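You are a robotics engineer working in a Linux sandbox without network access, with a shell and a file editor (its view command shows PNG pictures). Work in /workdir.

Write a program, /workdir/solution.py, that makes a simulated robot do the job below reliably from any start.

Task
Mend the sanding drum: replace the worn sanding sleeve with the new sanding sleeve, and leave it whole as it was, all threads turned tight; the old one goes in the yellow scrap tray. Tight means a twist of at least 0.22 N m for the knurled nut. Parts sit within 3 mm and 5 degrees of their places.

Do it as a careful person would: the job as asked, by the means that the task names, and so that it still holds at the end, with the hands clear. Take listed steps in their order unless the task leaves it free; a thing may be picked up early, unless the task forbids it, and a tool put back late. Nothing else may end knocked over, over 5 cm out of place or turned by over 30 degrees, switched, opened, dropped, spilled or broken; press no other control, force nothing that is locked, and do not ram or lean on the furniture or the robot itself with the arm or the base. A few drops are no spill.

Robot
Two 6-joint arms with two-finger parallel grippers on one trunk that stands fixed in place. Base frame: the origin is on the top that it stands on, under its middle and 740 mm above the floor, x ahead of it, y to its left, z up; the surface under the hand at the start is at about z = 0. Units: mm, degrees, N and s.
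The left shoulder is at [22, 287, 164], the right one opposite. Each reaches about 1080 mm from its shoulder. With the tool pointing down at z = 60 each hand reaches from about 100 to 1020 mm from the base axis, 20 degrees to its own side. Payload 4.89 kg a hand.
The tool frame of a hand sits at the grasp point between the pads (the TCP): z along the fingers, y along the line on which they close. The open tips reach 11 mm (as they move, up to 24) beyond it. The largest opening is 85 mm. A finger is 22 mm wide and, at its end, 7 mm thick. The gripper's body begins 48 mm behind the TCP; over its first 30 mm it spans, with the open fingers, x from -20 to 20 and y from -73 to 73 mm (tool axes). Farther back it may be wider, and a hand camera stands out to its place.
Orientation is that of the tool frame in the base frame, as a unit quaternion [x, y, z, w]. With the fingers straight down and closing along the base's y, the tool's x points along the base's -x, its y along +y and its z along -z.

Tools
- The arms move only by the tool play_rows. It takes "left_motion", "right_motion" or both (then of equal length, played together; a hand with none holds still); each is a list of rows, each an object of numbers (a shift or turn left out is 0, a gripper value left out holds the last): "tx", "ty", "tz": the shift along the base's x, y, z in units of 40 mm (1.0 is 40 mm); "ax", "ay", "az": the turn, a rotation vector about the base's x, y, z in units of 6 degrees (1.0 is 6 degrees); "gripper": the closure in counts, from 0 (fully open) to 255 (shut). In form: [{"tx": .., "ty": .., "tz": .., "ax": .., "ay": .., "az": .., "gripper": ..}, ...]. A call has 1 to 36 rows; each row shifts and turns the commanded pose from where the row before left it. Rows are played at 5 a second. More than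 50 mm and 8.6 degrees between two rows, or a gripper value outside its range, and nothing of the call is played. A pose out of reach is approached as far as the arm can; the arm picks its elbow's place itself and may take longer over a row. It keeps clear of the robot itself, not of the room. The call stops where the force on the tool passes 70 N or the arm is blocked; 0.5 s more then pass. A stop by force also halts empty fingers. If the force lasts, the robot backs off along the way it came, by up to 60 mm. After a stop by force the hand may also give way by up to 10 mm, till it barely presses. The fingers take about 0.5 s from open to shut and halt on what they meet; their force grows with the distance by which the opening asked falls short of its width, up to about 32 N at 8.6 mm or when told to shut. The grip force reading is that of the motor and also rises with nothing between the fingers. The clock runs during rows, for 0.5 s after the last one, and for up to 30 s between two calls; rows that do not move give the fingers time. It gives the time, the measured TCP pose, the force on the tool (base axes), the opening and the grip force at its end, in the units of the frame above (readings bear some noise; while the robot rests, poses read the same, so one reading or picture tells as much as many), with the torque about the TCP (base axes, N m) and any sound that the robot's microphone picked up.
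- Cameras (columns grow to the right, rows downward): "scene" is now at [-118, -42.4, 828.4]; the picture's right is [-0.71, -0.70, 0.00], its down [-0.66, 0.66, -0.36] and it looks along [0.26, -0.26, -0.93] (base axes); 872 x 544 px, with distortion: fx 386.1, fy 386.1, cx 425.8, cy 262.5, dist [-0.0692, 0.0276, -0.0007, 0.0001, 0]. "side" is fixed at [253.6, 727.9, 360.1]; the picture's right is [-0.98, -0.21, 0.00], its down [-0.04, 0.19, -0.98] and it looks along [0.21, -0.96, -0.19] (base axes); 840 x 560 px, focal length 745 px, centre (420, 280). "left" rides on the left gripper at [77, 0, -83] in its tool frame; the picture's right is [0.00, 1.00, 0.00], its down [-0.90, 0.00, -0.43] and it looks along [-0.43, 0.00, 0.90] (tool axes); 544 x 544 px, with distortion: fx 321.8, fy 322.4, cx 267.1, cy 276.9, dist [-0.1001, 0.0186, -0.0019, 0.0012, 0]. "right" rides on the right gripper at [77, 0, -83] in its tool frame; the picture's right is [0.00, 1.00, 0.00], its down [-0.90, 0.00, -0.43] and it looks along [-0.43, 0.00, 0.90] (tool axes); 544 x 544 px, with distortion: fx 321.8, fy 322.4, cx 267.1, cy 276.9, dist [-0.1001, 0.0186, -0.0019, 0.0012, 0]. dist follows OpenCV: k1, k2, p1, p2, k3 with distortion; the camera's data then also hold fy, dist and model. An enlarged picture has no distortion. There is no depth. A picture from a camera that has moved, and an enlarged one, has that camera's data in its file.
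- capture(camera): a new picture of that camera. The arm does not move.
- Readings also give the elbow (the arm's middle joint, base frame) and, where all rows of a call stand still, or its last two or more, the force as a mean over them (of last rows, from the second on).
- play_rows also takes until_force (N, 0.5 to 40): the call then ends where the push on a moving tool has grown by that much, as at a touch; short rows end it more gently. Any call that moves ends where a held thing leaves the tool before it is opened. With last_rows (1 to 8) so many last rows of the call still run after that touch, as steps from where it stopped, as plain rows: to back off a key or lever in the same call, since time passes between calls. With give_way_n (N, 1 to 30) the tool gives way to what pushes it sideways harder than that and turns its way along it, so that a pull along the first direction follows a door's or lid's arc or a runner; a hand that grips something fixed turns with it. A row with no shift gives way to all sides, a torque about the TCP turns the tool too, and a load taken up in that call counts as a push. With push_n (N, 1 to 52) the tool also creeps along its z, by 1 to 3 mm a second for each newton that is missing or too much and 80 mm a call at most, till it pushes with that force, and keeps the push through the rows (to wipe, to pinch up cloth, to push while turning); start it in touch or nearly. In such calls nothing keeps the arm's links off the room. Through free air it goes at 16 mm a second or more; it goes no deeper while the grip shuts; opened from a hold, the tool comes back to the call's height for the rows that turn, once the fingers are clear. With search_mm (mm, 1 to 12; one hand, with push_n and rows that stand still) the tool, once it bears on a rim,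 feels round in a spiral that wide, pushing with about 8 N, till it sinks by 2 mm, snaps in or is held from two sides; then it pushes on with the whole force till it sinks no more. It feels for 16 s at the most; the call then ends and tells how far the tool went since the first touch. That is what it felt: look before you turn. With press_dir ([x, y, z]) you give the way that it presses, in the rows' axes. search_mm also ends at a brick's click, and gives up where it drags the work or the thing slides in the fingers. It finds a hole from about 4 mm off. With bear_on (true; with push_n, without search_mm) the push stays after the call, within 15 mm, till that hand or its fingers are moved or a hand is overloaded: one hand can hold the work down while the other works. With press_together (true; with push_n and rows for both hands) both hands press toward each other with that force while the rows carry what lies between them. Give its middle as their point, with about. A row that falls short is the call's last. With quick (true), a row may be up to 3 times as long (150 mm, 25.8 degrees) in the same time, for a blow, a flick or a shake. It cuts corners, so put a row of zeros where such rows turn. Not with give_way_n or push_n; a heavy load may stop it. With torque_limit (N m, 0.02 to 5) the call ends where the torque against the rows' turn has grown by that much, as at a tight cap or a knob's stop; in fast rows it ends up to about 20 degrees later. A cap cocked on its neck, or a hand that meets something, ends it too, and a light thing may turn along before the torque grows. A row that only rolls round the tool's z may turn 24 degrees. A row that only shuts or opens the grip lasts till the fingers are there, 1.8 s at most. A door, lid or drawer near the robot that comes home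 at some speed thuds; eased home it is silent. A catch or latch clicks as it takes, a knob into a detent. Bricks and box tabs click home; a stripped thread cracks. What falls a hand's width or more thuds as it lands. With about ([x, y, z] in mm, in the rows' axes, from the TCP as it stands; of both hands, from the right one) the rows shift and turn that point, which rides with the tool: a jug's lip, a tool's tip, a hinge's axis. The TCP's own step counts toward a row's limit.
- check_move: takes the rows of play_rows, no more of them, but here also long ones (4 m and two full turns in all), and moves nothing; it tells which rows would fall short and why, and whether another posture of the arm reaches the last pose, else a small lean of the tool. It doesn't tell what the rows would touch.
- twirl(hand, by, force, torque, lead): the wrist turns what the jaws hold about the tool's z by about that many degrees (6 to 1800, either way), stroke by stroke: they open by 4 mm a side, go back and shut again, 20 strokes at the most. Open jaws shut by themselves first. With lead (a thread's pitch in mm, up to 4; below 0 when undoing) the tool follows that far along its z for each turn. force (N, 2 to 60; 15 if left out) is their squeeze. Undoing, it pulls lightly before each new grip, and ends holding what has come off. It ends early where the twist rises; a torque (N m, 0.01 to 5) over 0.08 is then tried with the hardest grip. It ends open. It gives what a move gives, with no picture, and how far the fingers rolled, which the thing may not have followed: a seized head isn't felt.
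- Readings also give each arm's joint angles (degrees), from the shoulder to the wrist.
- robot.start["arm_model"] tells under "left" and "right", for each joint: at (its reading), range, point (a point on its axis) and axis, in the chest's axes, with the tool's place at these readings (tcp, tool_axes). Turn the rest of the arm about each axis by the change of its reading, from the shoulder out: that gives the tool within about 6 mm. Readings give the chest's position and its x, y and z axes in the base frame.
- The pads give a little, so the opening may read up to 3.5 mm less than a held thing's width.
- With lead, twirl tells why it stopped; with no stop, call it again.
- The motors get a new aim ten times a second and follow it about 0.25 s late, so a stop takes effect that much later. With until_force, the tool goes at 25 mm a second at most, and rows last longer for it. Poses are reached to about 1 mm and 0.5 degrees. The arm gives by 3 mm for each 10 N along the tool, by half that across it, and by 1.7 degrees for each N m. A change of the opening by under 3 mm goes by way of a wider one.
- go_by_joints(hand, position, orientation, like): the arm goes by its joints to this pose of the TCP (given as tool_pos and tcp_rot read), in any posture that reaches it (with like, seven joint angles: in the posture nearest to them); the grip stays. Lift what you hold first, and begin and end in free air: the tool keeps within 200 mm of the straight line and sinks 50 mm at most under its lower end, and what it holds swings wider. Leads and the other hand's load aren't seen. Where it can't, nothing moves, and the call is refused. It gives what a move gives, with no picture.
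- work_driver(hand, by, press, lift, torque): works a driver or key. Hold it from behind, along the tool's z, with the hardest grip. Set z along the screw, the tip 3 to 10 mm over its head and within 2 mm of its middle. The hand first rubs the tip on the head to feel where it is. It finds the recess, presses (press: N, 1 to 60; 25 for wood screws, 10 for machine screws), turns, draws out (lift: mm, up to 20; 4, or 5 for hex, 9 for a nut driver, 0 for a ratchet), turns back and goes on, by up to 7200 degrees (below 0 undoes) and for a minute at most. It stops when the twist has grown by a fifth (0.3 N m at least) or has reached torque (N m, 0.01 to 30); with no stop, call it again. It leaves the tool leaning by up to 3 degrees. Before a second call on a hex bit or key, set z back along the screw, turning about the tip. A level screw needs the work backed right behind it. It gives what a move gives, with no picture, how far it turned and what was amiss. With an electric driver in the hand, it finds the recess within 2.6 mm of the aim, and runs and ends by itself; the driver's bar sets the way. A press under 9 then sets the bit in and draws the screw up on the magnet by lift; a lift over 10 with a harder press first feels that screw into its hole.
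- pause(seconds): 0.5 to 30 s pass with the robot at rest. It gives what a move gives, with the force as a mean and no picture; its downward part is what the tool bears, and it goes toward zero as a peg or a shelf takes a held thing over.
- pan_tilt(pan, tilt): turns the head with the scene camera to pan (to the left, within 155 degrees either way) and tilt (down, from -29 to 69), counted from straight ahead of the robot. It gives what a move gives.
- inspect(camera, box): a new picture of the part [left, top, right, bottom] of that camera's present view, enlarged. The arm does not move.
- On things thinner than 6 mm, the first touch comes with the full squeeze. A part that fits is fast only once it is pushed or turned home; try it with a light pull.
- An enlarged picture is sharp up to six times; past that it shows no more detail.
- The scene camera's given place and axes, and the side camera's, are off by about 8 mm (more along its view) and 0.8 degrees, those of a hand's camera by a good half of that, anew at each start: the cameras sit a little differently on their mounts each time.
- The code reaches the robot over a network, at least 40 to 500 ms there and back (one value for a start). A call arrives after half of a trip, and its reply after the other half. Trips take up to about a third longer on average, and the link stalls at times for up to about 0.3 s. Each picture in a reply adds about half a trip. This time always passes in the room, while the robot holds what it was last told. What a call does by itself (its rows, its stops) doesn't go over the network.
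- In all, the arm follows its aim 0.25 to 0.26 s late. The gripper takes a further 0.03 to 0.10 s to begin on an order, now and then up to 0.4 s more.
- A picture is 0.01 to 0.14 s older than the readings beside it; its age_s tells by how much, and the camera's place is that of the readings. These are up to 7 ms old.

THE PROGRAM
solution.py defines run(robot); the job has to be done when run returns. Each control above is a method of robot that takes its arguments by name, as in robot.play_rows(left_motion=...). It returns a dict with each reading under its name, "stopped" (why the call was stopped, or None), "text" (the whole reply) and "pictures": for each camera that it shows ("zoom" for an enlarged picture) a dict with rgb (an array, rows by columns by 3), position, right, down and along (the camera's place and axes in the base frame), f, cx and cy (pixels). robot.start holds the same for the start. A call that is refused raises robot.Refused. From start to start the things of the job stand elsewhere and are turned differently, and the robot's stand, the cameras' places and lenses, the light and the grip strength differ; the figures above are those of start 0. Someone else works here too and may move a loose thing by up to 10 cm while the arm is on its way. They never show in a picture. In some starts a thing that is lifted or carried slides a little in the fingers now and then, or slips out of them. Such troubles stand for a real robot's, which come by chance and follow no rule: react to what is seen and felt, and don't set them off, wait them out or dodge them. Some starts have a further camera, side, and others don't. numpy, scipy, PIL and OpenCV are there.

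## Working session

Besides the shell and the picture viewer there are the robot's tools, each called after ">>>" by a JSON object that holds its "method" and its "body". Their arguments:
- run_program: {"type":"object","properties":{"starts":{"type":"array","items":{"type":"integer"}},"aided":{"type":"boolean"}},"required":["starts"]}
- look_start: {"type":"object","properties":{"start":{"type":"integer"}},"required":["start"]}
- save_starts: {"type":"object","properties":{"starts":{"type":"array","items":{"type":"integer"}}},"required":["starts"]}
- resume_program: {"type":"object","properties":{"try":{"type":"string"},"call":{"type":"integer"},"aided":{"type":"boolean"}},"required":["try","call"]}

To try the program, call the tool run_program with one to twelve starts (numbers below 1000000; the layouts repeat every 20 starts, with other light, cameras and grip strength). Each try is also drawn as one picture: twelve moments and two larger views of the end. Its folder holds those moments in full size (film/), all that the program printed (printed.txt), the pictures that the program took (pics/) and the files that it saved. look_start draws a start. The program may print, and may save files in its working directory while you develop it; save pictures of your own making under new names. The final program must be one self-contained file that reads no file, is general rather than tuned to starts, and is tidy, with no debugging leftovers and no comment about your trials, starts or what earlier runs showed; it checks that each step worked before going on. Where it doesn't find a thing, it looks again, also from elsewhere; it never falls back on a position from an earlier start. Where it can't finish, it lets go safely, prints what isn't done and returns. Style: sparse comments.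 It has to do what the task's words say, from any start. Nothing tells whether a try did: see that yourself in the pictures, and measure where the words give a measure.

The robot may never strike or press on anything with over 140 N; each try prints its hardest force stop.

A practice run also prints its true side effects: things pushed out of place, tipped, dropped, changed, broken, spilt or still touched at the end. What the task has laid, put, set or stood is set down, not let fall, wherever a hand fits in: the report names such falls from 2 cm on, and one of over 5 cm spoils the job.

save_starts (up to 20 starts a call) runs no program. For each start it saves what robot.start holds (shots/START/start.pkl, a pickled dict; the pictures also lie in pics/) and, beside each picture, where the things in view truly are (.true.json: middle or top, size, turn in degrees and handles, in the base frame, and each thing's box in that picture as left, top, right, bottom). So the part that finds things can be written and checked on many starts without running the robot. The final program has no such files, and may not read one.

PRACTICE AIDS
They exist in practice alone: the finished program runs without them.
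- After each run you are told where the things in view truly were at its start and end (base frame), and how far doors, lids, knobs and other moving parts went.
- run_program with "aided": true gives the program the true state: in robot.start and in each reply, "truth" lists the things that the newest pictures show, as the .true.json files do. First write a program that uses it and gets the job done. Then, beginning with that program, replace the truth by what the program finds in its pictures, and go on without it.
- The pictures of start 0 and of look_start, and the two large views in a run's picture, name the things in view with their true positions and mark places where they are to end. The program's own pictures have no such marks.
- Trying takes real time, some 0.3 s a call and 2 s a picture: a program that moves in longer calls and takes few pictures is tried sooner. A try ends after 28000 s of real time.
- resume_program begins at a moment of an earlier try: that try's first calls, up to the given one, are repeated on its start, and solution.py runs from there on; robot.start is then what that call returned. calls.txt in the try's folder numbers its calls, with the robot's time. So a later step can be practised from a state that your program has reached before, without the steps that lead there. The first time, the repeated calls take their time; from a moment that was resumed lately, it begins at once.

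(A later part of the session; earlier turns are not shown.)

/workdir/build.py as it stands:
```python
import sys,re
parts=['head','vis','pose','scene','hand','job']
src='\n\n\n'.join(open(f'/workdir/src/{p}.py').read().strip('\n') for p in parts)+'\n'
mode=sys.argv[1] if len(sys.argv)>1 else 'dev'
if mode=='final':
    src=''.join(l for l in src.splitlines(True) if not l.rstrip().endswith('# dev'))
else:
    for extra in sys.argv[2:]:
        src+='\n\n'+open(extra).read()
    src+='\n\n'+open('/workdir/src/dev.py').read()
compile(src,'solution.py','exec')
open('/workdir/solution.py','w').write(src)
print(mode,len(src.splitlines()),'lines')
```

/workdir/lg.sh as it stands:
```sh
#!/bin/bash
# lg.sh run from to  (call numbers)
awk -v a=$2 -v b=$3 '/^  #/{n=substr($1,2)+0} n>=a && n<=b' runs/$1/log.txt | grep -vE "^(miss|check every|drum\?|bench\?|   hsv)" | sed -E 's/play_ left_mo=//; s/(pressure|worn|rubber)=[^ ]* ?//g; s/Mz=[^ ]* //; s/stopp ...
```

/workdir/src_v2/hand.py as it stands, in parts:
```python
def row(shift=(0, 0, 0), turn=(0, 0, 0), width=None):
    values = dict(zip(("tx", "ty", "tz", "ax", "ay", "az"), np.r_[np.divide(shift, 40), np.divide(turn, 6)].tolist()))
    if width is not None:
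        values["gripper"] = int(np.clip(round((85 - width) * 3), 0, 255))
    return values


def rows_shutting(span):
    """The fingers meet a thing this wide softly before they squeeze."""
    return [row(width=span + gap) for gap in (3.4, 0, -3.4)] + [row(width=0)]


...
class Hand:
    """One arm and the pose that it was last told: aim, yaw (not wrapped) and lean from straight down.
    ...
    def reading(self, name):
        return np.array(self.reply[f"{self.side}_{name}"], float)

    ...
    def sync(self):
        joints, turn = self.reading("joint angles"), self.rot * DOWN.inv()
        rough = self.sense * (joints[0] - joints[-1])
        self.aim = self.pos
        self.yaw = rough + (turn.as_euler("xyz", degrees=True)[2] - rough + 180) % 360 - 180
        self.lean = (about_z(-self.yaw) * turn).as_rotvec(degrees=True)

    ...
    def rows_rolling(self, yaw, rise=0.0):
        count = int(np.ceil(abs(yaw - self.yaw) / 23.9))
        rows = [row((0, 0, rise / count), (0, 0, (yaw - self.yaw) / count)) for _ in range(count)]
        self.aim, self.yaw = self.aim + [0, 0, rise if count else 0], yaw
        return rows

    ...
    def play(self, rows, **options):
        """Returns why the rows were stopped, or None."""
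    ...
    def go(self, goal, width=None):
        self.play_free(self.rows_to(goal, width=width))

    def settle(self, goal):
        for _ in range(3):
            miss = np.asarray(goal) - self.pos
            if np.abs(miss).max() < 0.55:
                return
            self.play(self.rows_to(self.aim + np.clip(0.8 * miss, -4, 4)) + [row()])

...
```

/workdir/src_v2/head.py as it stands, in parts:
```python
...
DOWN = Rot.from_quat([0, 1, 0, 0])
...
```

```bash
cd /workdir && sed -n 320,640p solution.py
```

```text
        points = points.reshape(-1, grid.shape[1], 3)
        colour, seen = view.sample(points)
        white = np.log(np.maximum(colour.min(2), 0.6 * np.median(view.rgb)))
        rise = np.clip(white[2:] - white[:-2], 0, 0.4) * (seen[2:] & seen[:-2])
        score = cv2.blur(rise, (int(400 / step), 1), borderType=cv2.BORDER_CONSTANT)
        i, j = np.unravel_index(score.argmax(), score.shape)
        if score[i, j] > best[0]:
            j = int(np.flatnonzero(score[i] > 0.95 * score[i, j]).mean())
            best = (score[i].max(), Leaflet(points[i + 1, j, :2], angle))
    return best[1] if best[0] > 0.16 else None


def blue_share(view, grey, points):
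    hue, sat, _ = hue_sat_val(view.sample(points)[0], grey)
    return np.mean((hue > 190) & (hue < 245) & (sat > 0.15))


def find_base(view, grey, axis):
    plate = np.array([(x, y, BASE_TOP) for x in range(-54, 55, 4) for y in range(-38, 39, 4)], float)
    angle = max(range(0, 180, 2), key=lambda angle: blue_share(view, grey, about_z(angle).apply(plate) + [*axis, 0]))
    return Block(axis, np.array([55, 40]), angle, 0, BASE_TOP + 2)


def find_drum(view, grey, leaflet):
    """The nut and the disc are rings at known heights, over a blue base."""
    for xy, score in ring_peaks(view, STACK_RINGS, STACK_TOP, view.origin[:2] + [90, 0], 260, count=5):
        blue = blue_share(view, grey, circle(xy, BASE_TOP, 36))
        if score > LEAST_SCORE and blue > 0.2 and leaflet.gap(np.r_[xy, 0]) > 20:
            return xy
    return None


def looks_like(view, grey, part, xy, top):
    """Whether the colours of a round thing suit the part."""
    if part in SLEEVES:
        hue, sat, _ = hue_sat_val(view.sample(circle(xy, top, 26.5))[0], grey)
        rim = np.mean(((hue < 50) | (hue > 345)) & (sat > 0.12))
        wall = np.vstack([circle(xy, top - depth, 27.5) for depth in (12, 25, 38)])
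        facing = wall[((view.origin - wall)[:, :2] * (wall[:, :2] - xy)).sum(1) > 27.5 * 35]
        if len(facing) < 24:
            return rim > 0.5
        hue, sat, _ = hue_sat_val(view.sample(facing)[0], grey)
        red = np.mean(((hue < 20) | (hue > 340)) & (sat > 0.45))
        return rim > 0.5 and (red > 0.3) == (part is NEW)
    face = np.vstack([circle(xy, top, part.radius * share) for share in (0.55, 0.8)])
    hue, sat, val = (np.median(c) for c in hue_sat_val(view.sample(face)[0], grey))
    if part is NUT:
        return 25 < hue < 75 and sat > 0.3 or val > 1.3
    return sat < 0.25 and val > 0.35


def hand_points(width):
    """Slices through fingers, knuckles, body and camera, from the TCP, for the hand at no yaw."""
    slabs = ((-11, 11, width / 2 + 8, -20), (-14, 14, width / 2 + 22, 12), (-20, 20, 73, 38),
             (-42, 42, 45, 60), (-112, 70, 28, 66), (-50, 50, 45, 100), (-50, 50, 45, 130))
    return np.array([(x, y, z) for back, front, side, z in slabs
                     for x in np.linspace(back, front, int((front - back) / 9) + 2)
                     for y in np.linspace(-side, side, int(side / 4.5) + 2)])


def wrist_points(tcp, turn):
    """The middles of the left arm's wrist links, which are about 110 mm thick."""
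    back = turn.apply([0, 0, 1])
    wrist = tcp + 242 * back
    side = np.cross([0, 0, 1], wrist - [*LEFT_BASE, 0]) / distance(wrist, LEFT_BASE)
    link = np.cross(back, side)
    link *= 100 / np.linalg.norm(link)
    return np.array([tcp + 180 * back, wrist, wrist + link, wrist + link + 130 * side])


def off_base(place):
    """The nearest place over which the left hand can point straight down."""
    away = np.subtract(place[:2], LEFT_BASE)
    return LEFT_BASE + away * max(1, LEAST_REACH / np.linalg.norm(away))


def yaws_at(tcp, step):
    """The yaws that the left wrist allows at this place."""
    bearing = np.arctan2(tcp[1] - LEFT_BASE[1], tcp[0] - LEFT_BASE[0])
    middle = np.degrees(bearing + np.arcsin(min(130 / distance(tcp, LEFT_BASE), 1)))
    return [yaw for yaw in range(-270, 181, step) if abs(yaw - middle) < STROKE / 2 - 5]


class Block(namedtuple("Block", "centre half angle rounding top")):
    """An upright box or cylinder on the bench."""

    def gap(self, points):
        q = np.abs((points[..., :2] - self.centre) @ about_z(self.angle).as_matrix()[:2, :2]) - self.half
        side = np.linalg.norm(np.maximum(q, 0), axis=-1) + np.minimum(q.max(-1), 0) - self.rounding
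        over = points[..., 2] - self.top
        return np.hypot(np.maximum(side, 0), np.maximum(over, 0)) + np.minimum(np.maximum(side, over), 0)

    def covers(self, place):
        return self.gap(np.r_[place[:2], -100]) < 0

    def walls(self):
        """The sides of a hollow block, made thick outward so that no finger fits behind them."""
        turn = about_z(self.angle).as_matrix()[:2, :2]
        return [self._replace(centre=self.centre + turn @ (way * (self.half + 26)), half=np.where(way, 30, self.half))
                for way in np.array([(1, 0), (-1, 0), (0, 1), (0, -1)])]


class Leaflet(namedtuple("Leaflet", "foot angle")):
    """A board that leans away from the robot."""

    def local(self, points):
        return (points[..., :2] - self.foot) @ about_z(self.angle).as_matrix()[:2, :2]

    def ahead(self, points):
        return points[..., 2] * np.sin(LEAFLET_LEAN) - self.local(points)[..., 0] * np.cos(LEAFLET_LEAN)

    def gap(self, points):
        beside = np.abs(self.local(points)[..., 1]) - 235
        return np.maximum(np.maximum(self.ahead(points), beside), points[..., 2] - 275)


def post(xy, radius, top):
    return Block(np.array(xy, float), np.zeros(2), 0, radius, top)


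RIGHT_ARM = [post(RIGHT_BASE, 100, 900), post((-28, -314), 90, 900)]
ROBOT_PARTS = [post((0, 0), 75, 900), *RIGHT_ARM]


def row(shift=(0, 0, 0), turn=(0, 0, 0), width=None):
    values = dict(zip(("tx", "ty", "tz", "ax", "ay", "az"), np.r_[np.divide(shift, 40), np.divide(turn, 6)].tolist()))
    if width is not None:
        values["gripper"] = int(np.clip(round((85 - width) * 3), 0, 255))
    return values


def rows_shutting(span):
    """The fingers meet a thing this wide softly before they squeeze."""
    return [row(width=span + gap) for gap in (3.4, 0, -3.4)] + [row(width=0)]


def about_z(degrees):
    return Rot.from_euler("z", degrees, degrees=True)


def attitude(yaw, tilt):
    return Rot.from_euler("yz", [tilt, yaw], degrees=True)


def distance(a, b):
    """How far apart two places are, seen from above."""
    return float(np.hypot(a[0] - b[0], a[1] - b[1]))


class Hand:
    """One arm and the pose that it was last told: aim, yaw (not wrapped) and lean from straight down.

    tilt is the lean that is wanted, about the line on which the fingers close; above 0 it lifts the camera.
    """

    def __init__(self, robot, side):
        self.robot, self.side, self.reply = robot, side, robot.start
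        self.sense, self.tilt = 1 if side == "right" else -1, 0
        self.sync()

    def reading(self, name):
        return np.array(self.reply[f"{self.side}_{name}"], float)

    @property
    def pos(self):
        return self.reading("tool_pos")

    @property
    def rot(self):
        return Rot.from_quat(self.reading("tcp_rot"))

    @property
    def width(self):
        return float(self.reading("grip_width"))

    @property
    def squeeze(self):
        return float(self.reading("finger_force"))

    def sync(self):
        joints, turn = self.reading("joint angles"), self.rot * DOWN.inv()
        rough = self.sense * (joints[0] - joints[-1])
        self.aim = self.pos
        self.yaw = rough + (turn.as_euler("xyz", degrees=True)[2] - rough + 180) % 360 - 180
        self.lean = (about_z(-self.yaw) * turn).as_rotvec(degrees=True)

    def roll_range(self):
        middle = self.sense * self.reading("joint angles")[0]
        return middle - STROKE / 2, middle + STROKE / 2

    def rows_to(self, goal, step=40.0, width=None, swing=0.0):
        """Rows along a straight line, which also bring the tool to its tilt."""
        shift = np.asarray(goal, float) - self.aim
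        before = about_z(self.yaw) * Rot.from_rotvec(self.lean, degrees=True)
        turn = (attitude(self.yaw + swing, self.tilt) * before.inv()).as_rotvec(degrees=True)
        count = int(max(np.linalg.norm(shift) / step, np.linalg.norm(turn) / 6)) + 1
        self.aim, self.yaw, self.lean = np.array(goal, float), self.yaw + swing, np.array([0.0, self.tilt, 0.0])
        return [row(shift / count, turn / count, width)] * count

    def rows_tilting(self, tilt, over, step):
        self.tilt = tilt
        return self.rows_to([*over[:2], self.aim[2]], step)

    def rows_rolling(self, yaw, rise=0.0):
        count = int(np.ceil(abs(yaw - self.yaw) / 23.9))
        rows = [row((0, 0, rise / count), (0, 0, (yaw - self.yaw) / count)) for _ in range(count)]
        self.aim, self.yaw = self.aim + [0, 0, rise if count else 0], yaw
        return rows

    def can_play(self, rows):
        runs = [(step, len(list(same))) for step, same in groupby(rows)]
        long_rows = [{key: value * count for key, value in step.items()} for step, count in runs]
        text = self.robot.check_move(**{self.side + "_motion": long_rows})["text"]
        return "every row is in reach" in text

    def play(self, rows, **options):
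        """Returns why the rows were stopped, or None."""
        for first in range(0, len(rows), 36):
            self.reply = self.robot.play_rows(**{self.side + "_motion": rows[first:first + 36]}, **options)
            stopped = self.reply["stopped"]
            if stopped or "push_n" in options or "out of reach" in self.reply["text"]:
                self.sync()
            if stopped and "left the tool" in stopped:
                raise Trouble("the part slipped out of the fingers")
            if stopped:
                return stopped
        return None

    def play_free(self, rows):
        """Rows through free air, which end at rest."""
        goal = self.aim
        stopped = self.play(rows + [row(), row()])
        miss = np.linalg.norm(self.pos - goal)
        if miss > 3:
            self.sync()
        if stopped or miss > 20:
            raise Trouble(f"the arm did not get there ({stopped or 'it fell short'})")

    def go(self, goal, width=None):
        self.play_free(self.rows_to(goal, width=width))

    def settle(self, goal):
        for _ in range(3):
            miss = np.asarray(goal) - self.pos
            if np.abs(miss).max() < 0.55:
                return
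            self.play(self.rows_to(self.aim + np.clip(0.8 * miss, -4, 4)) + [row()])

    def feel(self, z, force):
        """Go straight up or down to this height; True if something was met on the way."""
        return bool(self.play(self.rows_to([*self.aim[:2], z], step=4.0) + [row()], until_force=force))

    def grip(self, width):
        self.play([row(width=width)])

    def twirl(self, **options):
        self.reply = self.robot.twirl(hand=self.side, **options)
        self.sync()
        return self.reply["stopped"] or ""


def on_drum(place):
    return place[2] > 30


class Job:
    def __init__(self, robot):
        self.robot = robot
        self.hand = Hand(robot, "left")
        self.lens, self.mount, self.grey = None, np.zeros(6), None
        self.axis = self.base = self.tray = self.leaflet = None
        self.places = {}  # the middle of each part's underside
        self.taken = []  # spots that looked free and were not
        self.blocked = []  # attitudes in which the hand did not get down to a fallen part
        self.held = self.held_at = self.span = None  # the part in the fingers, its underside from the TCP, its width
        self.sleeve_squeeze = SLEEVE_SQUEEZE

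    # Seeing

    def look(self):
        pic = dict(self.robot.capture(camera="left")["pictures"]["left"])
        if self.lens is None:
            self.lens = self.hand.rot.inv().apply(pic["position"] - self.hand.pos)
        # The tool's own reading gives the camera's place in the frame that the arm moves in.
        pic["position"] = self.hand.pos + self.hand.rot.apply(self.lens)
        return View(pic, self.mount)

    def lookouts(self, near=None):
        """Wide views of the bench, the first one from over the given place."""
        first = [] if near is None else [(*np.clip(near[:2], (230, -260), (420, 200)), 330, 0)]
        for *place, yaw in (*first, *LOOKOUTS):
            self.travel(place, yaw)
            yield self.look()

    def floor_at(self, xy):
        if self.base and self.base.covers(xy):
            return BASE_TOP
        return TRAY_FLOOR if self.tray.covers(xy) else 0.0

    def in_sight(self, view, point):
        return post(self.axis, 18, STACK_TOP).gap(np.linspace(view.origin, point, 100)).min() > 0

    def unclaimed(self, part, spots):
        known = [self.axis] + [place[:2] for other, place in self.places.items() if other is not part]
        apart = np.linalg.norm(spots[..., None, :2] - known, axis=-1).min(-1) > 20
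        return (apart & (self.leaflet.gap(spots) > 5)) | (spots[..., 2] > 60)

    def spot_on_bench(self, view, part, near, reach, unless=()):
        top = self.floor_at(near) + part.height
        for xy, score in ring_peaks(view, part.rings, top, near[:2], reach, count=6):
            place = np.r_[xy, self.floor_at(xy)]
            free = self.unclaimed(part, place) and all(distance(xy, miss) > 20 for miss in unless)
            clear = score > LEAST_SCORE and self.in_sight(view, [*xy, top])
            if free and clear and looks_like(view, self.grey, part, xy, top):
                return place
        return None

    def spot_on_drum(self, view, part, least=LEAST_SCORE):
        tops = part.height + np.arange(part.seat - 5, SPINDLE_TOP + 3, 0.75)
        top, score = ring_height(view, part.rings, self.axis, tops)
        under = top - part.height
```

```bash
cd /workdir && sed -n 640,940p solution.py
```

```text
        under = top - part.height
        if score > least and under > part.seat - 2.5 and looks_like(view, self.grey, part, self.axis, top):
            return np.r_[self.axis, part.seat if under < part.seat + 4.6 else under]
        return None

    def search(self, part, last, unless):
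        for view in self.lookouts(last):
            place = self.spot_on_bench(view, part, self.hand.aim, 250, unless)
            if place is not None:
                return place
        raise Trouble(f"the {part.name} is nowhere to be seen")

    def locate(self, part):
        """Bring the open hand over the part, wherever it is now."""
        place, misses = self.places[part], []
        for _ in range(8):
            yaw = 0 if on_drum(place) else self.best_yaw(part, place, 1)
            if yaw is None:
                self.places[part] = place
                place = self.rescue(part)
                continue
            self.travel(place + [0, 0, part.height + HOVER], yaw, 85)
            view = self.look()
            seen = self.spot_on_drum(view, part) if on_drum(place) else self.spot_on_bench(view, part, place, 25)
            if seen is None:
                misses.append(place)
                place = self.search(part, place, misses)
                continue
            self.places[part] = seen
            if np.linalg.norm(seen - place) < 8:
                return seen
            place = seen
        raise Trouble(f"the {part.name} was not found")

    def locate_tray(self):
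        for view in self.lookouts(self.tray.centre):
            tray = find_tray(view, self.grey)
            if tray:
                self.tray = tray
                return
        raise Trouble("the scrap tray is nowhere to be seen")

    def check_hold(self):
        """See that the part still sits in the fingers as it was gripped."""
        part = self.held
        under = self.hand.pos + self.held_at
        found = ring_peaks(self.look(), part.rings, under[2] + part.height, under[:2], 8)
        if not self.holding():
            raise Trouble(f"the {part.name} is not in the fingers")
        if not found or found[0][1] < LEAST_SCORE or distance(found[0][0], under) > 3:
            raise Trouble(f"the {part.name} has slid in the fingers")

    # Finding room

    def obstacles(self, without):
        drum = [self.base, post(self.axis, 28, RUBBER_TOP), post(self.axis, 6, SPINDLE_TOP)]
        parts = [post(place[:2], part.radius, place[2] + part.height)
                 for part, place in self.places.items() if part is not without]
        return [self.leaflet, *drum, *parts]

    def room(self, part, tcp, yaw, tilt=0):
        """How far the open hand and its wrist stay from everything but this part."""
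        turn, things = attitude(yaw, tilt), self.obstacles(part)
        things += self.tray.walls() if self.tray.covers(tcp) else [self.tray]
        points, wrist = turn.apply(hand_points(2 * part.radius + 18)) + tcp, wrist_points(tcp, turn)
        return min(*(thing.gap(points).min() for thing in things + ROBOT_PARTS),
                   *(thing.gap(wrist).min() - 55 for thing in things), wrist[:, 2].min() - 55,
                   *(link.gap(wrist).min() - 40 for link in RIGHT_ARM),
                   distance(wrist[1], LEFT_BASE) - LEAST_REACH + 15)

    def best_yaw(self, part, place, least_room, tilts=(0,)):
        """A yaw in reach that leaves room round the part at this place with each of the tilts, or None."""
        tcp = place - self.held_at if self.held else place + [0, 0, part.hold]
        rooms = {yaw: min(self.room(part, tcp, yaw, tilt) for tilt in tilts) for yaw in yaws_at(tcp, 15)}
        for yaw in sorted(rooms, key=lambda yaw: abs(yaw) / 60 - min(rooms[yaw], 22)):
            if rooms[yaw] > least_room and all(self.in_reach(tcp, yaw, tilt) for tilt in tilts):
                return yaw
        return None

    def in_reach(self, goal, yaw, tilt):
        return self.hand.can_play(self.route(copy(self.hand), goal, yaw, None, tilt))

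    def free_spot(self, part, tilts=(0,)):
        """A place on the bench near the hand, well apart from everything else, and the hand's yaw there."""
        spots = level_grid((300, 0), 0, 300, 10).reshape(-1, 3)
        reach = np.linalg.norm(spots[:, :2] - LEFT_BASE, axis=1)
        things = [*self.obstacles(part), *ROBOT_PARTS, *self.taken, self.tray, post(self.axis, 68, BASE_TOP)]
        gaps = np.min([thing.gap(spots) for thing in things], 0) - part.radius
        costs = np.linalg.norm(spots[:, :2] - self.hand.pos[:2], axis=1) + 4 * np.maximum(50 - gaps, 0)
        costs += np.maximum(200 - spots[:, 0], 0) + np.maximum(360 - reach, 0)
        fit = (gaps > 12) & (spots[:, 0] > 130) & (self.leaflet.ahead(spots) > 0)
        fit &= (reach > LEAST_REACH) & (reach < 760)
        ranked = spots[fit][np.argsort(costs[fit])]
        for spot in [*ranked[:100], *ranked[100::4]]:
            yaw = self.best_yaw(part, spot, 15, tilts)
            if yaw is not None:
                return spot, yaw
        raise Trouble(f"there is no room for the {part.name}")

    # Handling

    def route(self, hand, goal, yaw, width, tilt):
        """Rows that go upright over everything on the bench, and roll where the camera is farther from the robot."""
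        rows, step = [], 24 if self.held else 40
        if distance(hand.aim, goal) > 12 or abs(yaw - hand.yaw) > 5 or tilt != hand.tilt:
            start, end = off_base(hand.aim), off_base(goal)
            level = max(CLEAR, SPINDLE_TOP + 14 - self.held_at[2] if self.held else 0, min(hand.aim[2], goal[2]))
            line = np.linspace([*start, -48], [*end, -48])
            while self.leaflet and self.leaflet.gap(line + [0, 0, level]).min() < 70:
                level += 20
            here, there = (min(thing.gap(np.array(p)) for thing in ROBOT_PARTS) for p in (hand.aim, goal))
            both = np.intersect1d(yaws_at(start, 1), yaws_at(end, 1))
            on_the_way = np.clip(yaw if here > there else hand.yaw, both[0], both[-1])
            if hand.aim[2] < level - 2:
                rows += hand.rows_to([*hand.aim[:2], level], step)
            rows += hand.rows_tilting(0, start, step) + hand.rows_rolling(on_the_way)
            rows += hand.rows_to([*end, max(level, goal[2])], step, width)
            rows += hand.rows_rolling(yaw) + hand.rows_tilting(tilt, goal, step)
        return rows + hand.rows_to(goal, step, width)

    def travel(self, goal, yaw, width=None, tilt=0):
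        self.hand.play_free(self.route(self.hand, goal, yaw, width, tilt))

    def holding(self):
        return abs(self.hand.width - self.span + 1) < 3.5 and self.hand.squeeze > 2

    def pinch(self, force):
        """Shut the fingers with about this force."""
        hand, width = self.hand, self.span - 1.3 - force / 3.7
        for _ in range(6):
            hand.play([row(width=width), row()])
            if 0.75 * force < hand.squeeze < 1.4 * force or abs(hand.width - width) < 0.3:
                return
            width -= np.clip((force - hand.squeeze) / 6, -1, 1)

    def grasp(self, part):
        hand = self.hand
        place = self.places[part]
        grasp = place + [0, 0, part.hold]
        hand.go([*grasp[:2], hand.aim[2]], width=2 * part.radius + 18)
        if hand.feel(grasp[2] + 1, 6):
            raise Trouble(f"the fingers met something beside the {part.name}")
        hand.settle(grasp)
        found = ring_peaks(self.look(), part.rings, place[2] + part.height, grasp[:2], 8)
        if not found or found[0][1] < LEAST_SCORE or distance(found[0][0], grasp) > 4:
            raise Trouble(f"the {part.name} is not between the fingers")
        self.close_on(part, place[2], 2 * part.radius)

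    def close_on(self, part, underside, span):
        hand, self.span = self.hand, span
        if part in SLEEVES:
            # A harder grip would clamp the sleeve to the rubber drum.
            self.pinch(self.sleeve_squeeze)
        else:
            hand.play(rows_shutting(span))
        if not self.holding():
            raise Trouble(f"the fingers missed the {part.name}")
        self.held, self.held_at = part, np.array([0, 0, underside - hand.pos[2]])

    def release(self):
        hand, part = self.hand, self.held
        under = hand.pos + self.held_at
        on_axis = distance(under, self.axis) < 8 and on_drum(under)
        self.places[part] = np.r_[self.axis, under[2]] if on_axis else np.r_[under[:2], self.floor_at(under)]
        self.held = None
        hand.grip(2 * part.radius + 16)
        hand.go([*hand.aim[:2], under[2] + part.height + HOVER])

    def lift_off_drum(self):
        for force in (8, 12, 16):
            if not self.hand.feel(SPINDLE_TOP + 15 - self.held_at[2], force):
                return
        raise Trouble(f"the {self.held.name} does not come off")

    def set_down(self, spot, yaw, tilt=0):
        hand, part = self.hand, self.held
        rest = spot[2] - self.held_at[2]
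        self.travel([*spot[:2], rest + 60], yaw, tilt=tilt)
        for _ in range(3):
            if not hand.feel(rest - 6, 3) or hand.pos[2] < rest + 3:
                break
        if hand.pos[2] > rest + 15:
            self.taken.append(post(spot[:2], 40, 50))
            raise Trouble(f"something is in the way of the {part.name}")
        if not self.holding():
            raise Trouble(f"the {part.name} is not in the fingers")
        self.release()

    def let_go(self):
        """After trouble: put down what is still held, and rise."""
        hand, part = self.hand, self.held
        hand.play([row(), row()])
        hand.sync()
        hand.tilt = hand.lean[1]
        if part and self.holding():
            under = hand.pos + self.held_at
            on_axis = distance(under, self.axis) < 8 and on_drum(under)
            if on_axis and (under[2] < SPINDLE_TOP - 2 or hand.feel(hand.aim[2] + 18, 12)):
                hand.feel(part.seat - self.held_at[2], 5)
                self.release()
            else:
                self.set_down(*self.free_spot(part))
        elif part:
            self.places[part] = np.r_[hand.pos[:2], 0]
        self.held = None
        hand.grip(min(hand.width + 16, 85) if hand.squeeze > 2 else hand.width)
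        hand.go([*hand.aim[:2], max(hand.aim[2], CLEAR)])

    # Parts that fell

    def guesses(self, part):
        """Places near which the part may touch what bears it."""
        yield np.r_[self.places[part][:2], 0]
        if part in SLEEVES:
            yield from (np.r_[self.axis, RUBBER_TOP - depth] for depth in (19, 6))
        for first in self.lookouts(self.places[part]):
            spots = level_grid(self.hand.aim, 0, 220, 5).reshape(-1, 3)
            self.hand.go(self.hand.aim - [0, np.copysign(80, self.hand.aim[1]), 0])
            views = [first, self.look()]
            spots = spots[views[0].sample(spots)[1] & views[1].sample(spots)[1] & self.unclaimed(part, spots)]
            poses = fit_poses(views, part, spots, 5, 4)
            yield from (middle * [1, 1, 0] for score, middle, _ in poses[:2] if score > 0.38)

    def find_pose(self, part):
        """The middle of a part that lies any way up, and the way its top points."""
        for guess in self.guesses(part):
            spots = level_grid(guess, guess[2], 24, 3).reshape(-1, 3)
            spots, views = spots[self.unclaimed(part, spots)], []
            for yaw in (0, 90, -110):
                self.travel([*off_base(np.clip(guess[:2], (200, -290), (460, 560))), CLEAR + guess[2] / 2], yaw, 85)
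                views.append(self.look())
            clear = [view for view in views if self.in_sight(view, guess + [0, 0, part.height])]
            for score, middle, up in fit_poses(clear if len(clear) > 1 else views, part, spots, 3, 1):
                if score > 0.42 and self.unclaimed(part, middle):
                    return middle, way_up(views, part, middle, up)
        raise Trouble(f"the {part.name} is nowhere to be seen")

    def righting_grips(self, part, middle, up):
        """Ways to grip the part, the best first: TCP, yaw, tilt, width, the turn to give it, the next grip's tilt."""
        ways = []
        for top, yaw, tilt in product([up] if part is NUT else [up, -up], yaws_at(middle, 5), TILTS):
            x, y, z = about_z(-yaw).apply(top)
            by_ends = abs(y) > 0.99
            if abs(y) > 0.15 and not by_ends or z < -0.4 and part is not NUT:
                continue
            tcp = middle + attitude(yaw, tilt).apply([0, 0, part.radius if by_ends else 12])
            tips = 21 * np.cos(np.radians(tilt)) + 11 * abs(np.sin(np.radians(tilt)))
            tcp[2] = max(tcp[2], self.floor_at(middle) + tips + 2)
            room = self.room(part, tcp, yaw, tilt)
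            # A part that is nearly upright drops onto its face; one that is upside down goes onto its side first.
            most = 70 if z > -0.4 else 85
            lean = 0 if by_ends else (np.degrees(np.arctan2(x, z)) - tilt + 180) % 360 - 180 + tilt
            turn = -np.clip(lean, -most, most)
            merit = min(room, 12) - abs(tilt) / 8 - 20 * abs(y * np.hypot(x, z))
            if by_ends or not TILTS[0] <= tilt + turn <= TILTS[-1]:
                merit, turn = merit - 16, 0
            still_due = np.clip(lean + turn, -most, most)
            regrip = np.clip(0, TILTS[0] + still_due, TILTS[-1] + still_due)
            if room > -8:
                span = part.height if by_ends else 2 * part.radius
                ways.append((merit - (abs(tilt + turn) + abs(regrip)) / 16, tcp, yaw, tilt, span, turn, regrip))
        return [way[1:] for way in sorted(ways, key=lambda way: -way[0])]

    def stand_up(self, part, middle, up):
        hand = self.hand
        if self.tray.gap(middle) < part.radius + 40:
            self.locate_tray()
        ways = [way for way in self.righting_grips(part, middle, up)
                if all((attitude(*way[1:3]) * tried.inv()).magnitude() > 0.4 for tried in self.blocked)]
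        way = next((way for way in ways[:60] if self.in_reach(*way[:3])), None)
        if way is None:
            self.blocked = []
            raise Trouble(f"the fingers cannot get at the {part.name}")
        tcp, yaw, tilt, span, turn, regrip = way
        self.travel(tcp + [0, 0, HOVER], yaw, 2 * part.radius + 18, tilt)
        if hand.feel(tcp[2], 6) and hand.pos[2] > tcp[2] + 6:
            self.blocked.append(attitude(yaw, tilt))
            raise Trouble(f"the fingers met something beside the {part.name}")
        self.blocked = []
        righting = attitude(yaw, turn) * about_z(-yaw)
        underside = righting.apply(middle - hand.pos)[2] - resting_height(part, righting.apply(up))
        self.close_on(part, hand.pos[2] + underside, span)
        self.set_down(*self.free_spot(part, {tilt + turn, regrip}), tilt + turn)

    def rescue(self, part):
        """The part may lean, lie on its side or be hemmed in: see that it stands free, and return its place."""
        self.travel([*self.axis, part.seat + part.height + HOVER + 20], 0, 85)
        # The bare rubber drum has one of a sleeve's two rings.
        place = self.spot_on_drum(self.look(), part, 0.45 if part in SLEEVES else LEAST_SCORE)
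        if place is not None:
            self.places[part] = place
            return place
        for _ in range(8):
            middle, up = self.find_pose(part)
            place = self.places[part] = np.r_[middle[:2], self.floor_at(middle)]
            flat = up[2] > 0.99 and middle[2] < place[2] + part.height / 2 + 3
            if flat and self.best_yaw(part, place, 5) is not None:
                return place
            self.taken.append(post(place[:2], 5, 0))
            self.stand_up(part, middle, up)
        raise Trouble(f"the {part.name} does not stay upright")
```

```bash
cd /workdir && ls; ls runs/035_start101; ls runs | wc -l; grep -H TORQUE runs/*/log.txt | sed 's/runs\///; s/\/log.txt:TORQUE//; s/\.00//g' | tail -80
```

```text
build.py
devlib.py
drops.py
exp.py
exp_cocked.py
exp_moved.py
exp_slips.py
final_v1.py
kin.py
lg.sh
lib.py
mont.py
pics
runs
shots
solution.py
src
src_before_ends
src_before_regrip
src_before_rescue
src_right_backup
src_v2
start0
t_cal.py
t_cal2.py
t_col.py
t_elb.py
t_fit2.py
t_fit3.py
t_fitset.py
t_flip.py
t_hold.py
t_lie.py
t_off.py
t_over.py
t_park.py
t_pose.py
t_pose2.py
t_prof.py
t_rad.py
t_slips.py
t_spots.py
t_top.py
t_up.py
t_up2.py
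t_wide.py
v
calls.txt
film
film.png
log.txt
pics
printed.txt
solution.py
views.pkl
179
016_start21 [31 [0.19 31] [0.12 31] [-0.02 31] [-0.01 31] [-0.02 31] [-0.01 31]]
016_start22 [34 [0.12 34] [0.09 34] [0.02 34] [0.03 34] [0 34] [-0.13 34]]
016_start23 [36 [0.04 36] [0.09 36] [-0.03 36] [-0.05 36] [0.14 36] [0.13 36]]
016_start24 [36 [0.01 36] [0.03 36] [-0.09 36] [-0.04 36] [0.11 36] [0.08 36]]
016_start25 [30 [0.11 30] [0.02 30] [0.06 30] [-0.04 30] [-0.06 30] [-0.09 30]]
016_start29 [50 [0.30 50] [0.27 49] [0.19 49] [0.33 49] [0.15 49] [0.17 49]]
020_start20 [29 [0.22 True -0.45 29] [0.30 True -0.45 29] [0.40 True -17.14 29]]
020_start24 [-3 [0.22 True -0.34 -3] [0.30 True -0.68 -3] [0.40 True -18.64 -3]]
020_start26 [23 [0.22 True -0.34 23] [0.30 True -0.09 23] [0.40 True -23.12 23]]
020_start27 [24 [0.22 True -0.09 24] [0.30 True -0.45 24] [0.40 True -22.89 24]]
020_start28 [38 [0.22 True -6.23 38] [0.30 True -6.35 38] [0.40 True -6.35 38]]
020_start31 [33 [0.22 True -12.17 33] [0.30 True -11.70 33] [0.40 True -13.21 32]]
020_start32 [25 [0.22 True -0.45 25] [0.30 True -0.82 25] [0.40 True -21.98 24]]
020_start34 [25 [0.22 True -1.18 25] [0.30 True 0.13 25] [0.40 True -21.62 25]]
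020_start35 [28 [0.22 True -1.18 28] [0.30 True -17.60 28] [0.40 True -18.07 28]]
020_start36 [35 [0.22 True -1.40 37] [0.30 True -7.16 37] [0.40 True -8.21 36]]
020_start38 [25 [0.22 True -0.09 25] [0.30 True -0.20 25] [0.40 True -21.98 25]]
020_start39 [127 [0.22 True -6.93 128] [0.30 True -7.04 128] [0.40 True -8.91 126]]
023_start61 [58 [0.22 True -1.04 58] [0.30 True 0.02 58] [0.40 True -17.37 58]]
023_start64 [-165 [0.22 True -0.57 -165] [0.30 True -0.45 -165] [0.40 True -0.57 -165]]
023_start67 [25 [0.22 True -0.82 25] [0.30 True -0.20 25] [0.40 True -21.40 25]]
023_start69 [65 [0.22 True -8.21 66] [0.30 True -8.10 66] [0.40 True -9.27 66]]
023_start70 [-141 [0.22 True -4.12 -140] [0.30 True -4.23 -140] [0.40 True -4.71 -139]]
023_start71 [25 [0.22 True -0.93 25] [0.30 True -0.09 25] [0.40 True -21.62 25]]
024_start80 [22 [0.22 True -0.20 22] [0.30 True -1.04 22] [0.40 True -24.04 22]]
024_start81 [28 [0.22 True -0.57 28] [0.30 True -0.20 28] [0.40 True -17.95 28]]
024_start82 [21 [0.22 True 0.27 21] [0.30 True -0.82 21] [0.40 True -25.19 21]]
024_start83 [27 [0.22 True -0.34 27] [0.30 True -1.40 27] [0.40 True -0.57 28]]
024_start84 [37 [0.22 True -7.40 37] [0.30 True -7.16 37] [0.40 True -7.85 36]]
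024_start85 [24 [0.22 True -0.35 24] [0.30 True -0.46 24] [0.40 True -22.32 24]]
024_start86 [-36 [0.22 True -1.04 -36] [0.30 True -1.29 -36] [0.40 True -0.71 -36]]
024_start87 [25 [0.22 True -0.68 25] [0.30 True -0.68 25] [0.40 True -20.71 25]]
024_start88 [34 [0.22 True -11 34] [0.30 True -11.24 34] [0.40 True -12.05 34]]
024_start89 [27 [0.22 True 0.02 27] [0.30 True -0.93 27] [0.40 True -18.07 27]]
024_start90 [-49 [0.22 True -2.59 -48] [0.30 True -1.76 -47] [0.40 True -1.29 -46]]
024_start91 [28 [0.22 True -0.57 28] [0.30 True -1.40 28] [0.40 True -17.83 27]]
028_start75 [28 [0.22 True -1.04 28] [0.30 True -1.51 28] [0.40 True -17.95 28]]
028_start76 [27 [0.22 True -0.45 27] [0.30 True -0.20 27] [0.40 True -18.75 27]]
028_start77 [34 [0.22 True -1.76 36] [0.30 True -8.80 36] [0.40 True -10.66 35]]
028_start78 [25 [0.22 True -0.34 25] [0.30 True -0.45 25] [0.40 True -20.82 25]]
028_start92 [28 [0.22 True -0.45 28] [0.30 True -0.57 28] [0.40 True -17.94 27]]
028_start93 [26 [0.22 True -0.57 26] [0.30 True -19.56 26] [0.40 True -20.24 26]]
028_start94 [-69 [0.22 True -0.56 -69] [0.30 True -25.07 -69] [0.40 True -0.34 -69]]
028_start95 [29 [0.22 True -0.68 29] [0.30 True -2.34 29] [0.40 True -15.99 29]]
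028_start96 [27 [0.22 True -0.57 27] [0.30 True -0.34 27] [0.40 True -18.98 27]]
028_start97 [26 [0.22 True -0.45 26] [0.30 True 0.27 26] [0.40 True -21.62 25]]
028_start98 [82 [0.22 True -0.68 82] [0.30 True 0.02 82] [0.40 True -24.61 82]]
028_start99 [24 [0.22 True 0.02 24] [0.30 True -0.20 24] [0.40 True -21.28 24]]
034_start100 [31 [0.22 True -1.62 31] [0.30 True -13.56 32] [0.40 True -14.02 32]]
034_start101 [26 [0.22 True -0.45 26] [0.30 True -0.93 26] [0.40 True 0.13 26]]
034_start103 [24 [0.22 True 0.02 24] [0.30 True -0.82 24] [0.40 True -23.35 23]]
034_start108 [32 [0.22 True -0.93 32] [0.30 True -13.56 32] [0.40 True -14.02 32]]
034_start109 [24 [0.22 True -0.09 24] [0.30 True -1.04 24] [0.40 True -0.93 24]]
034_start112 [26 [0.22 True -0.68 26] [0.30 True -20.13 26] [0.40 True -20.94 25]]
034_start114 [1 [0.22 True -1.04 1] [0.30 True -14.13 1] [0.40 True -14.37 1]]
034_start115 [28 [0.22 True -0.09 28] [0.30 True -18.29 28] [0.40 True -18.98 28]]
034_start116 [28 [0.22 True -1.04 28] [0.30 True -0.68 29] [0.40 True -17.14 29]]
034_start117 [-3 [0.22 True -1.18 -3] [0.30 True -0.45 -3] [0.40 True -17.95 -3]]
034_start118 [25 [0.22 True -0.45 26] [0.30 True -20.71 25] [0.40 True -20.94 25]]
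034_start119 [23 [0.22 True 0.13 23] [0.30 True -0.34 23] [0.40 True -23.12 23]]
035_start101 [-96 [0.22 True -1.51 -99] [0.30 True 0.13 -102] [0.40 True -3.07 -106]]
035_start117 [-102 [0.22 True -0.82 -104] [0.30 True -0.68 -104] [0.40 True -0.68 -104]]
035_start124 [-141 [0.22 True -5.40 -141] [0.30 True -5.65 -141] [0.40 True -6.35 -141]]
035_start125 [-104 [0.22 True -0.34 -105] [0.30 True 0.13 -105] [0.40 True -1.04 -105]]
035_start126 [-103 [0.22 True 0.02 -103] [0.30 True -0.09 -104] [0.40 True -0.57 -105]]
035_start127 [-101 [0.22 True 0.02 -103] [0.30 True -0.09 -104] [0.40 True -0.82 -105]]
035_start130 [-176 [0.22 True -9.96 -175] [0.30 True -9.38 -175] [0.40 True -10.19 -175]]
035_start131 [-101 [0.22 True 0.13 -102] [0.30 True -0.34 -103] [0.40 True -0.34 -105]]
```

```bash
cd /workdir && ./lg.sh 035_start101 205 229 260; sed -n 215,232p runs/035_start101/calls.txt | cut -c1-200
```

```text
  #205 2 t=394.2 p=349.1 82.4 149.7 e=0.2 0.0 163.3 F=0.1 -1.1 0.8 w=33.9 ff=42.7  
  #206 1 t=395.1 p=349.1 82.4 149.7 e=0.1 -0.1 163.2 F=-4.3 1.8 2.1 w=33.9 ff=43.1  
caught True 149.70
  #207 19 t=401.8 p=350.1 81.8 148.4 e=-0.2 -0.1 132.9 F=-0.1 0.6 2.9 w=33.9 ff=20.7  
  #208 14 torque_=0.15 t=405.3 p=349.9 81.8 147.1 e=-0.2 -0.1 162.5 F=-0.8 0.3 3.2 w=33.9 ff=20.2  
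  #209 19 t=410.7 p=350.0 82.0 146.1 e=-0.1 -0.0 133.0 F=-0.4 0.6 0.1 w=33.9 ff=20.8  
  #210 14 torque_=0.15 t=414.2 p=350.1 81.9 144.6 e=-0.1 -0.0 162.9 F=0.1 -0.3 -0.6 w=33.9 ff=20.7  
  #211 19 t=419.5 p=349.7 82.3 144.3 e=-0.1 -0.2 133.0 F=-0.2 0.5 0.9 w=33.9 ff=20.2  
  #212 14 torque_=0.15 t=423.0 p=349.6 82.1 142.8 e=0.1 0.0 162.3 F=0.5 -3.8 -0.5 w=33.9 ff=19.9  
  #213 19 t=428.4 p=349.9 82.1 142.8 e=-0.3 0.0 133.0 F=-0.2 0.1 0.4 w=33.9 ff=19.5  
  #214 14 torque_=0.15 t=432.6 p=349.7 82.1 141.2 e=-0.0 0.1 162.8 F=0.9 -0.9 0.2 w=33.9 ff=19.6  
  #215 19 t=437.8 p=349.6 82.4 143.2 e=0.0 -0.1 132.7 F=2.2 2.4 -0.1 w=33.9 ff=20.0  
  #216 14 torque_=0.15 t=442.0 p=349.3 82.2 141.8 e=0.0 0.0 162.9 F=-0.2 1.0 2.4 w=33.9 ff=20.4  
  #217 19 t=447.3 p=350.0 81.8 140.4 e=-0.1 -0.0 132.6 F=3.2 -1.1 0.3 w=33.9 ff=20.1  
  #218 14 torque_=0.15 t=449.9 p=350.0 82.3 139.4 e=-0.1 -0.1 -62.2 F=0.7 0.2 -0.4 w=32.9 ff=16.8 stop 10 the torque grew by the amount asked
  #219 1 t=450.9 p=350.1 82.3 139.4 e=-0.1 -0.1 -62.2 F=-0.1 -0.3 0.4 w=50.3 ff=0.0  
  #220 4 t=452.4 p=350.1 82.1 189.9 e=-0.1 -0.1 -62.2 F=-0.7 -0.2 0.3 w=50.3 ff=0.0  
  #221 9 t=455.1 p=349.7 81.2 189.6 e=-0.1 -0.0 -0.1 F=-0.6 0.7 -1.0 w=85.0 ff=0.1  
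PIC 47 new=[350,82,67]/-27/0 guide=[350,82,107]/-90/0 knurled=[350,82,122]/-77/0 yellow=[370,-218,15]/-90/0
STEP tighten the nut
  #223 3 t=457.0 p=349.7 81.4 190.6 e=-0.1 -0.0 -0.1 F=-0.4 -0.2 0.1 w=85.0 ff=0.0  
PIC 48 new=[350,82,67]/-27/0 guide=[350,82,107]/-90/0 knurled=[350,82,122]/-77/0 yellow=[370,-218,15]/-90/0
  #225 1 t=458.8 p=349.7 81.4 190.6 e=-0.1 -0.0 -0.1 F=0.8 0.0 -0.6 w=48.4 ff=0.0  
  #226 14 until_f=6 t=462.2 p=349.4 81.6 141.9 e=-0.1 -0.0 -0.1 F=0.3 -0.9 1.1 w=48.4 ff=0.1  
  #227 2 t=463.5 p=349.6 82.1 140.5 e=-0.1 -0.0 -0.1 F=-0.6 0.8 0.4 w=48.4 ff=0.0  
  #228 twirl hand=left by=720 force=15 torque=0.4 lead=1.5 t=475.7 p=349.8 82.0 140.8 e=0.0 0.0 -20.8 F=0.4 1.0 -0.3 w=49.9 ff=0.0 the twist at the wrist rose to the torque asked for [fingers rolled: 11.0 strokes: 2]
  #229 4 t=477.1 p=348.6 82.7 190.5 e=0.0 0.0 -20.7 F=0.6 0.6 0.4 w=49.9 ff=0.1  
215 437.8 s play_rows
216 442.0 s play_rows
217 447.3 s play_rows
218 449.9 s play_rows
219 450.9 s play_rows
220 452.4 s play_rows
221 455.1 s play_rows
222 455.3 s capture
223 457.0 s play_rows
224 457.2 s capture
225 458.8 s play_rows
226 462.2 s play_rows
227 463.5 s play_rows
228 475.7 s twirl
229 477.1 s play_rows
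230 479.4 s play_rows
231 479.6 s capture
232 481.9 s play_rows
```

```bash
cd /workdir && cat exp.py | head -40; cat > exp_twist.py <<'EOF'
def run(robot):
    R = Hand(robot, "left")
    axis = np.array([349.9, 82.1])
    yaw = lambda: [t for t in robot.capture(camera="left")["truth"] if t["name"] == "knurled nut"][0]["yaw"]
    R.go([*axis, 190], width=52); R.go([*axis, 141]); R.settle([*axis, 140])
    print("start yaw", yaw())
    for y0 in (13, 30):
        R.play([row(width=46)] + R.rows_rolling(y0) + [row(), row()])
        m0 = np.mean([robot.pause(seconds=1)["left_moment"][2] for _ in range(3)])
        R.play(rows_shutting(34) + [row(), row()])
        print("grip", R.width, R.squeeze, "Mz", R.reading("moment")[2], "m0", round(m0, 3), "nut", yaw())
        for i in range(16):
            R.play([row(turn=(0, 0, -3.0)), row(), row(), row()])
            ms = [robot.pause(seconds=0.5)["left_moment"][2] for _ in range(3)]
            h = (R.rot * DOWN.inv()).as_euler("xyz", degrees=True)[2]
            print(f"hand {h:.1f} w {R.width} Mz {R.reading('moment')[2]} mean {np.mean(ms):.3f} nut {yaw()}")
        R.sync()
EOF
python3 build.py dev exp_twist.py
```

```text
TN = {NUT.name: "knurled nut", DISC.name: "guide disc", PLATE.name: "pressure plate", WORN.name: "worn sanding sleeve", NEW.name: "new sanding sleeve"}
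def true_of(part):
    t = next((t for t in _STATE["truth"] or [] if t["name"] == TN[part.name]), None)
    return t and (t["centre"], t["tilt"])
def fetch(job, part):
    job.locate(part); job.grasp(part)
def run(robot):
    job = Job(robot)
    hand = job.hand
    rng = np.random.default_rng(int(abs(robot.start["left_tool_pos"][0]) * 1000))
    for step, *a in [(job.park_right_arm,), (job.survey,), (job.measure_drum,), (job.take_off, NUT), (job.take_off, DISC)]:
        job.persist(step, *a)
    out = []
    for n in range(5):
        part = (NUT, DISC, NEW, NUT, DISC)[n]
        job.persist(lambda part: fetch(job, part), part)
        for _ in range(2000):
            xy = rng.uniform((170, -220), (520, 330))
            gap = min(t.gap(np.r_[xy, 2]) for t in job.obstacles(part) + [job.tray]) - part.radius
            yaw, tilt = int(rng.choice(yaws_at(xy, 15))), int(rng.choice([60, 60, 55, -25]))
            tcp = np.r_[xy, rng.uniform(50, 80)]
            if gap > 10 and gap < (45, 45, 45, 200, 200)[n] and job.leaflet.ahead(np.r_[xy, 0]) > 0 and job.room(part, tcp, yaw, tilt) > 15 and job.in_reach(tcp, yaw, tilt):
                break
        try:
            job.travel(tcp, yaw, tilt=tilt)
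            hand.grip(2 * part.radius + 12)
        except Trouble as e:
            note("SETUP", e)
        job.let_go(); job.travel([*np.clip(xy, (230, -200), (380, 190)), 330], 0); job.look()
        before = true_of(part)
        note("DROP", part.name, before)
        tag = f"{part.name[:3]}{before and [int(v) for v in before[0]]}/{before and int(before[1])}"
        t0 = _STATE["t"]
        try:
            job.persist(lambda: (job.rescue(part), job.locate(part)))
            note("RESCUED", job.places[part], true_of(part))
            out.append(f"{tag} ok t{true_of(part)[1]:.0f} {_STATE['t'] - t0:.0f}s")
        except Trouble as e:
            note("FAILED", e); out.append(f"{tag} FAIL {e}"); job.let_go(); break
    print("; ".join(out))
dev 1294 lines
```

>>> {"method": "resume_program", "body": {"try": "035_start101", "call": 221, "aided": true}}

```text
start 101: the program ran to its end; ended at 643 s after 177 calls; force stops 0; side effects: drum nut is still touched; picture: runs/036_start101/film.png
truly, at the start (base frame, mm): new sanding sleeve middle [351.0, -24.0, 25.0], turned 33.0 degrees; pressure plate middle [350.0, 82.0, 97.0], turned -90.0 degrees; guide disc middle [350.0, 82.0, 107.0], turned -90.0 degrees; knurled nut middle [350.0, 82.0, 122.0], turned -90.0 degrees; worn sanding sleeve middle [350.0, 82.0, 67.0], turned -90.0 degrees; drum scrap top [370.0, -218.0, 4.0], turned -90.0 degrees; leaflet middle [570.0, 149.0, 133.0], turned -85.0 degrees; yellow scrap tray middle [370.0, -218.0, 15.0], turned -90.0 degrees
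truly, at the end (base frame, mm): new sanding sleeve middle [350.0, 82.0, 67.0], turned -27.0 degrees; pressure plate middle [350.0, 82.0, 96.0], turned -77.0 degrees; guide disc middle [350.0, 82.0, 107.0], turned 145.0 degrees; knurled nut middle [350.0, 82.0, 122.0], turned -112.0 degrees; worn sanding sleeve middle [370.0, -220.0, 29.0], turned -90.0 degrees; drum scrap top [370.0, -218.0, 4.0], turned -90.0 degrees; leaflet middle [570.0, 149.0, 133.0], turned -85.0 degrees; yellow scrap tray middle [370.0, -218.0, 15.0], turned -90.0 degrees
start yaw -73.0
grip 33.9 40.4 Mz -0.01 m0 -0.007 nut -73.0
hand 10.2 w 33.9 Mz 0.1 mean 0.037 nut -76.0
hand 7.2 w 33.9 Mz 0.14 mean 0.070 nut -78.0
hand 4.1 w 33.9 Mz 0.15 mean 0.037 nut -82.0
hand 1.1 w 33.9 Mz 0.08 mean 0.050 nut -84.0
hand -1.8 w 33.5 Mz 0.18 mean -0.010 nut -87.0
hand -4.7 w 33.5 Mz 0.16 mean 0.070 nut -90.0
hand -7.6 w 33.5 Mz 0.2 mean 0.023 nut -92.0
hand -10.4 w 33.5 Mz 0.18 mean 0.000 nut -93.0
hand -13.9 w 33.2 Mz 0.1 mean -0.013 nut -93.0
hand -16.4 w 32.8 Mz 0.32 mean 0.033 nut -93.0
hand -19.5 w 32.8 Mz 0.09 mean 0.087 nut -95.0
hand -22.3 w 32.8 Mz 0.45 mean 0.120 nut -98.0
hand -25.3 w 32.8 Mz 0.1 mean 0.050 nut -100.0
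hand -28.0 w 32.8 Mz 0.08 mean 0.167 nut -102.0
hand -31.3 w 33.1 Mz 0.6 mean 0.267 nut -104.0
hand -33.8 w 33.1 Mz 0.27 mean 0.333 nut -106.0
grip 32.8 42.0 Mz -0.06 m0 0.007 nut -106.0
hand 26.8 w 32.8 Mz 0.5 mean 0.317 nut -107.0
hand 24.3 w 33.1 Mz 0.8 mean 0.407 nut -109.0
hand 20.9 w 33.1 Mz 0.54 mean 0.333 nut -110.0
hand 17.7 w 33.6 Mz 0.49 mean 0.223 nut -111.0
hand 14.7 w 33.6 Mz 0.41 mean 0.243 nut -111.0
hand 11.7 w 33.6 Mz 0.21 mean 0.047 nut -111.0
hand 8.6 w 33.6 Mz 0.46 mean 0.063 nut -111.0
hand 5.3 w 33.6 Mz 0.25 mean 0.063 nut -111.0
hand 2.3 w 33.5 Mz 0.13 mean -0.140 nut -111.0
hand -0.9 w 33.0 Mz 0.16 mean -0.190 nut -111.0
hand -3.8 w 33.0 Mz 0.14 mean 0.010 nut -111.0
hand -6.5 w 33.0 Mz 0.26 mean -0.063 nut -111.0
hand -8.9 w 33.2 Mz 0.42 mean 0.270 nut -112.0
hand -12.2 w 33.2 Mz 0.52 mean 0.190 nut -112.0
hand -15.1 w 33.6 Mz 0.31 mean 0.223 nut -112.0
hand -18.2 w 33.6 Mz 0.23 mean 0.263 nut -112.0
t 642.6 calls 177
```

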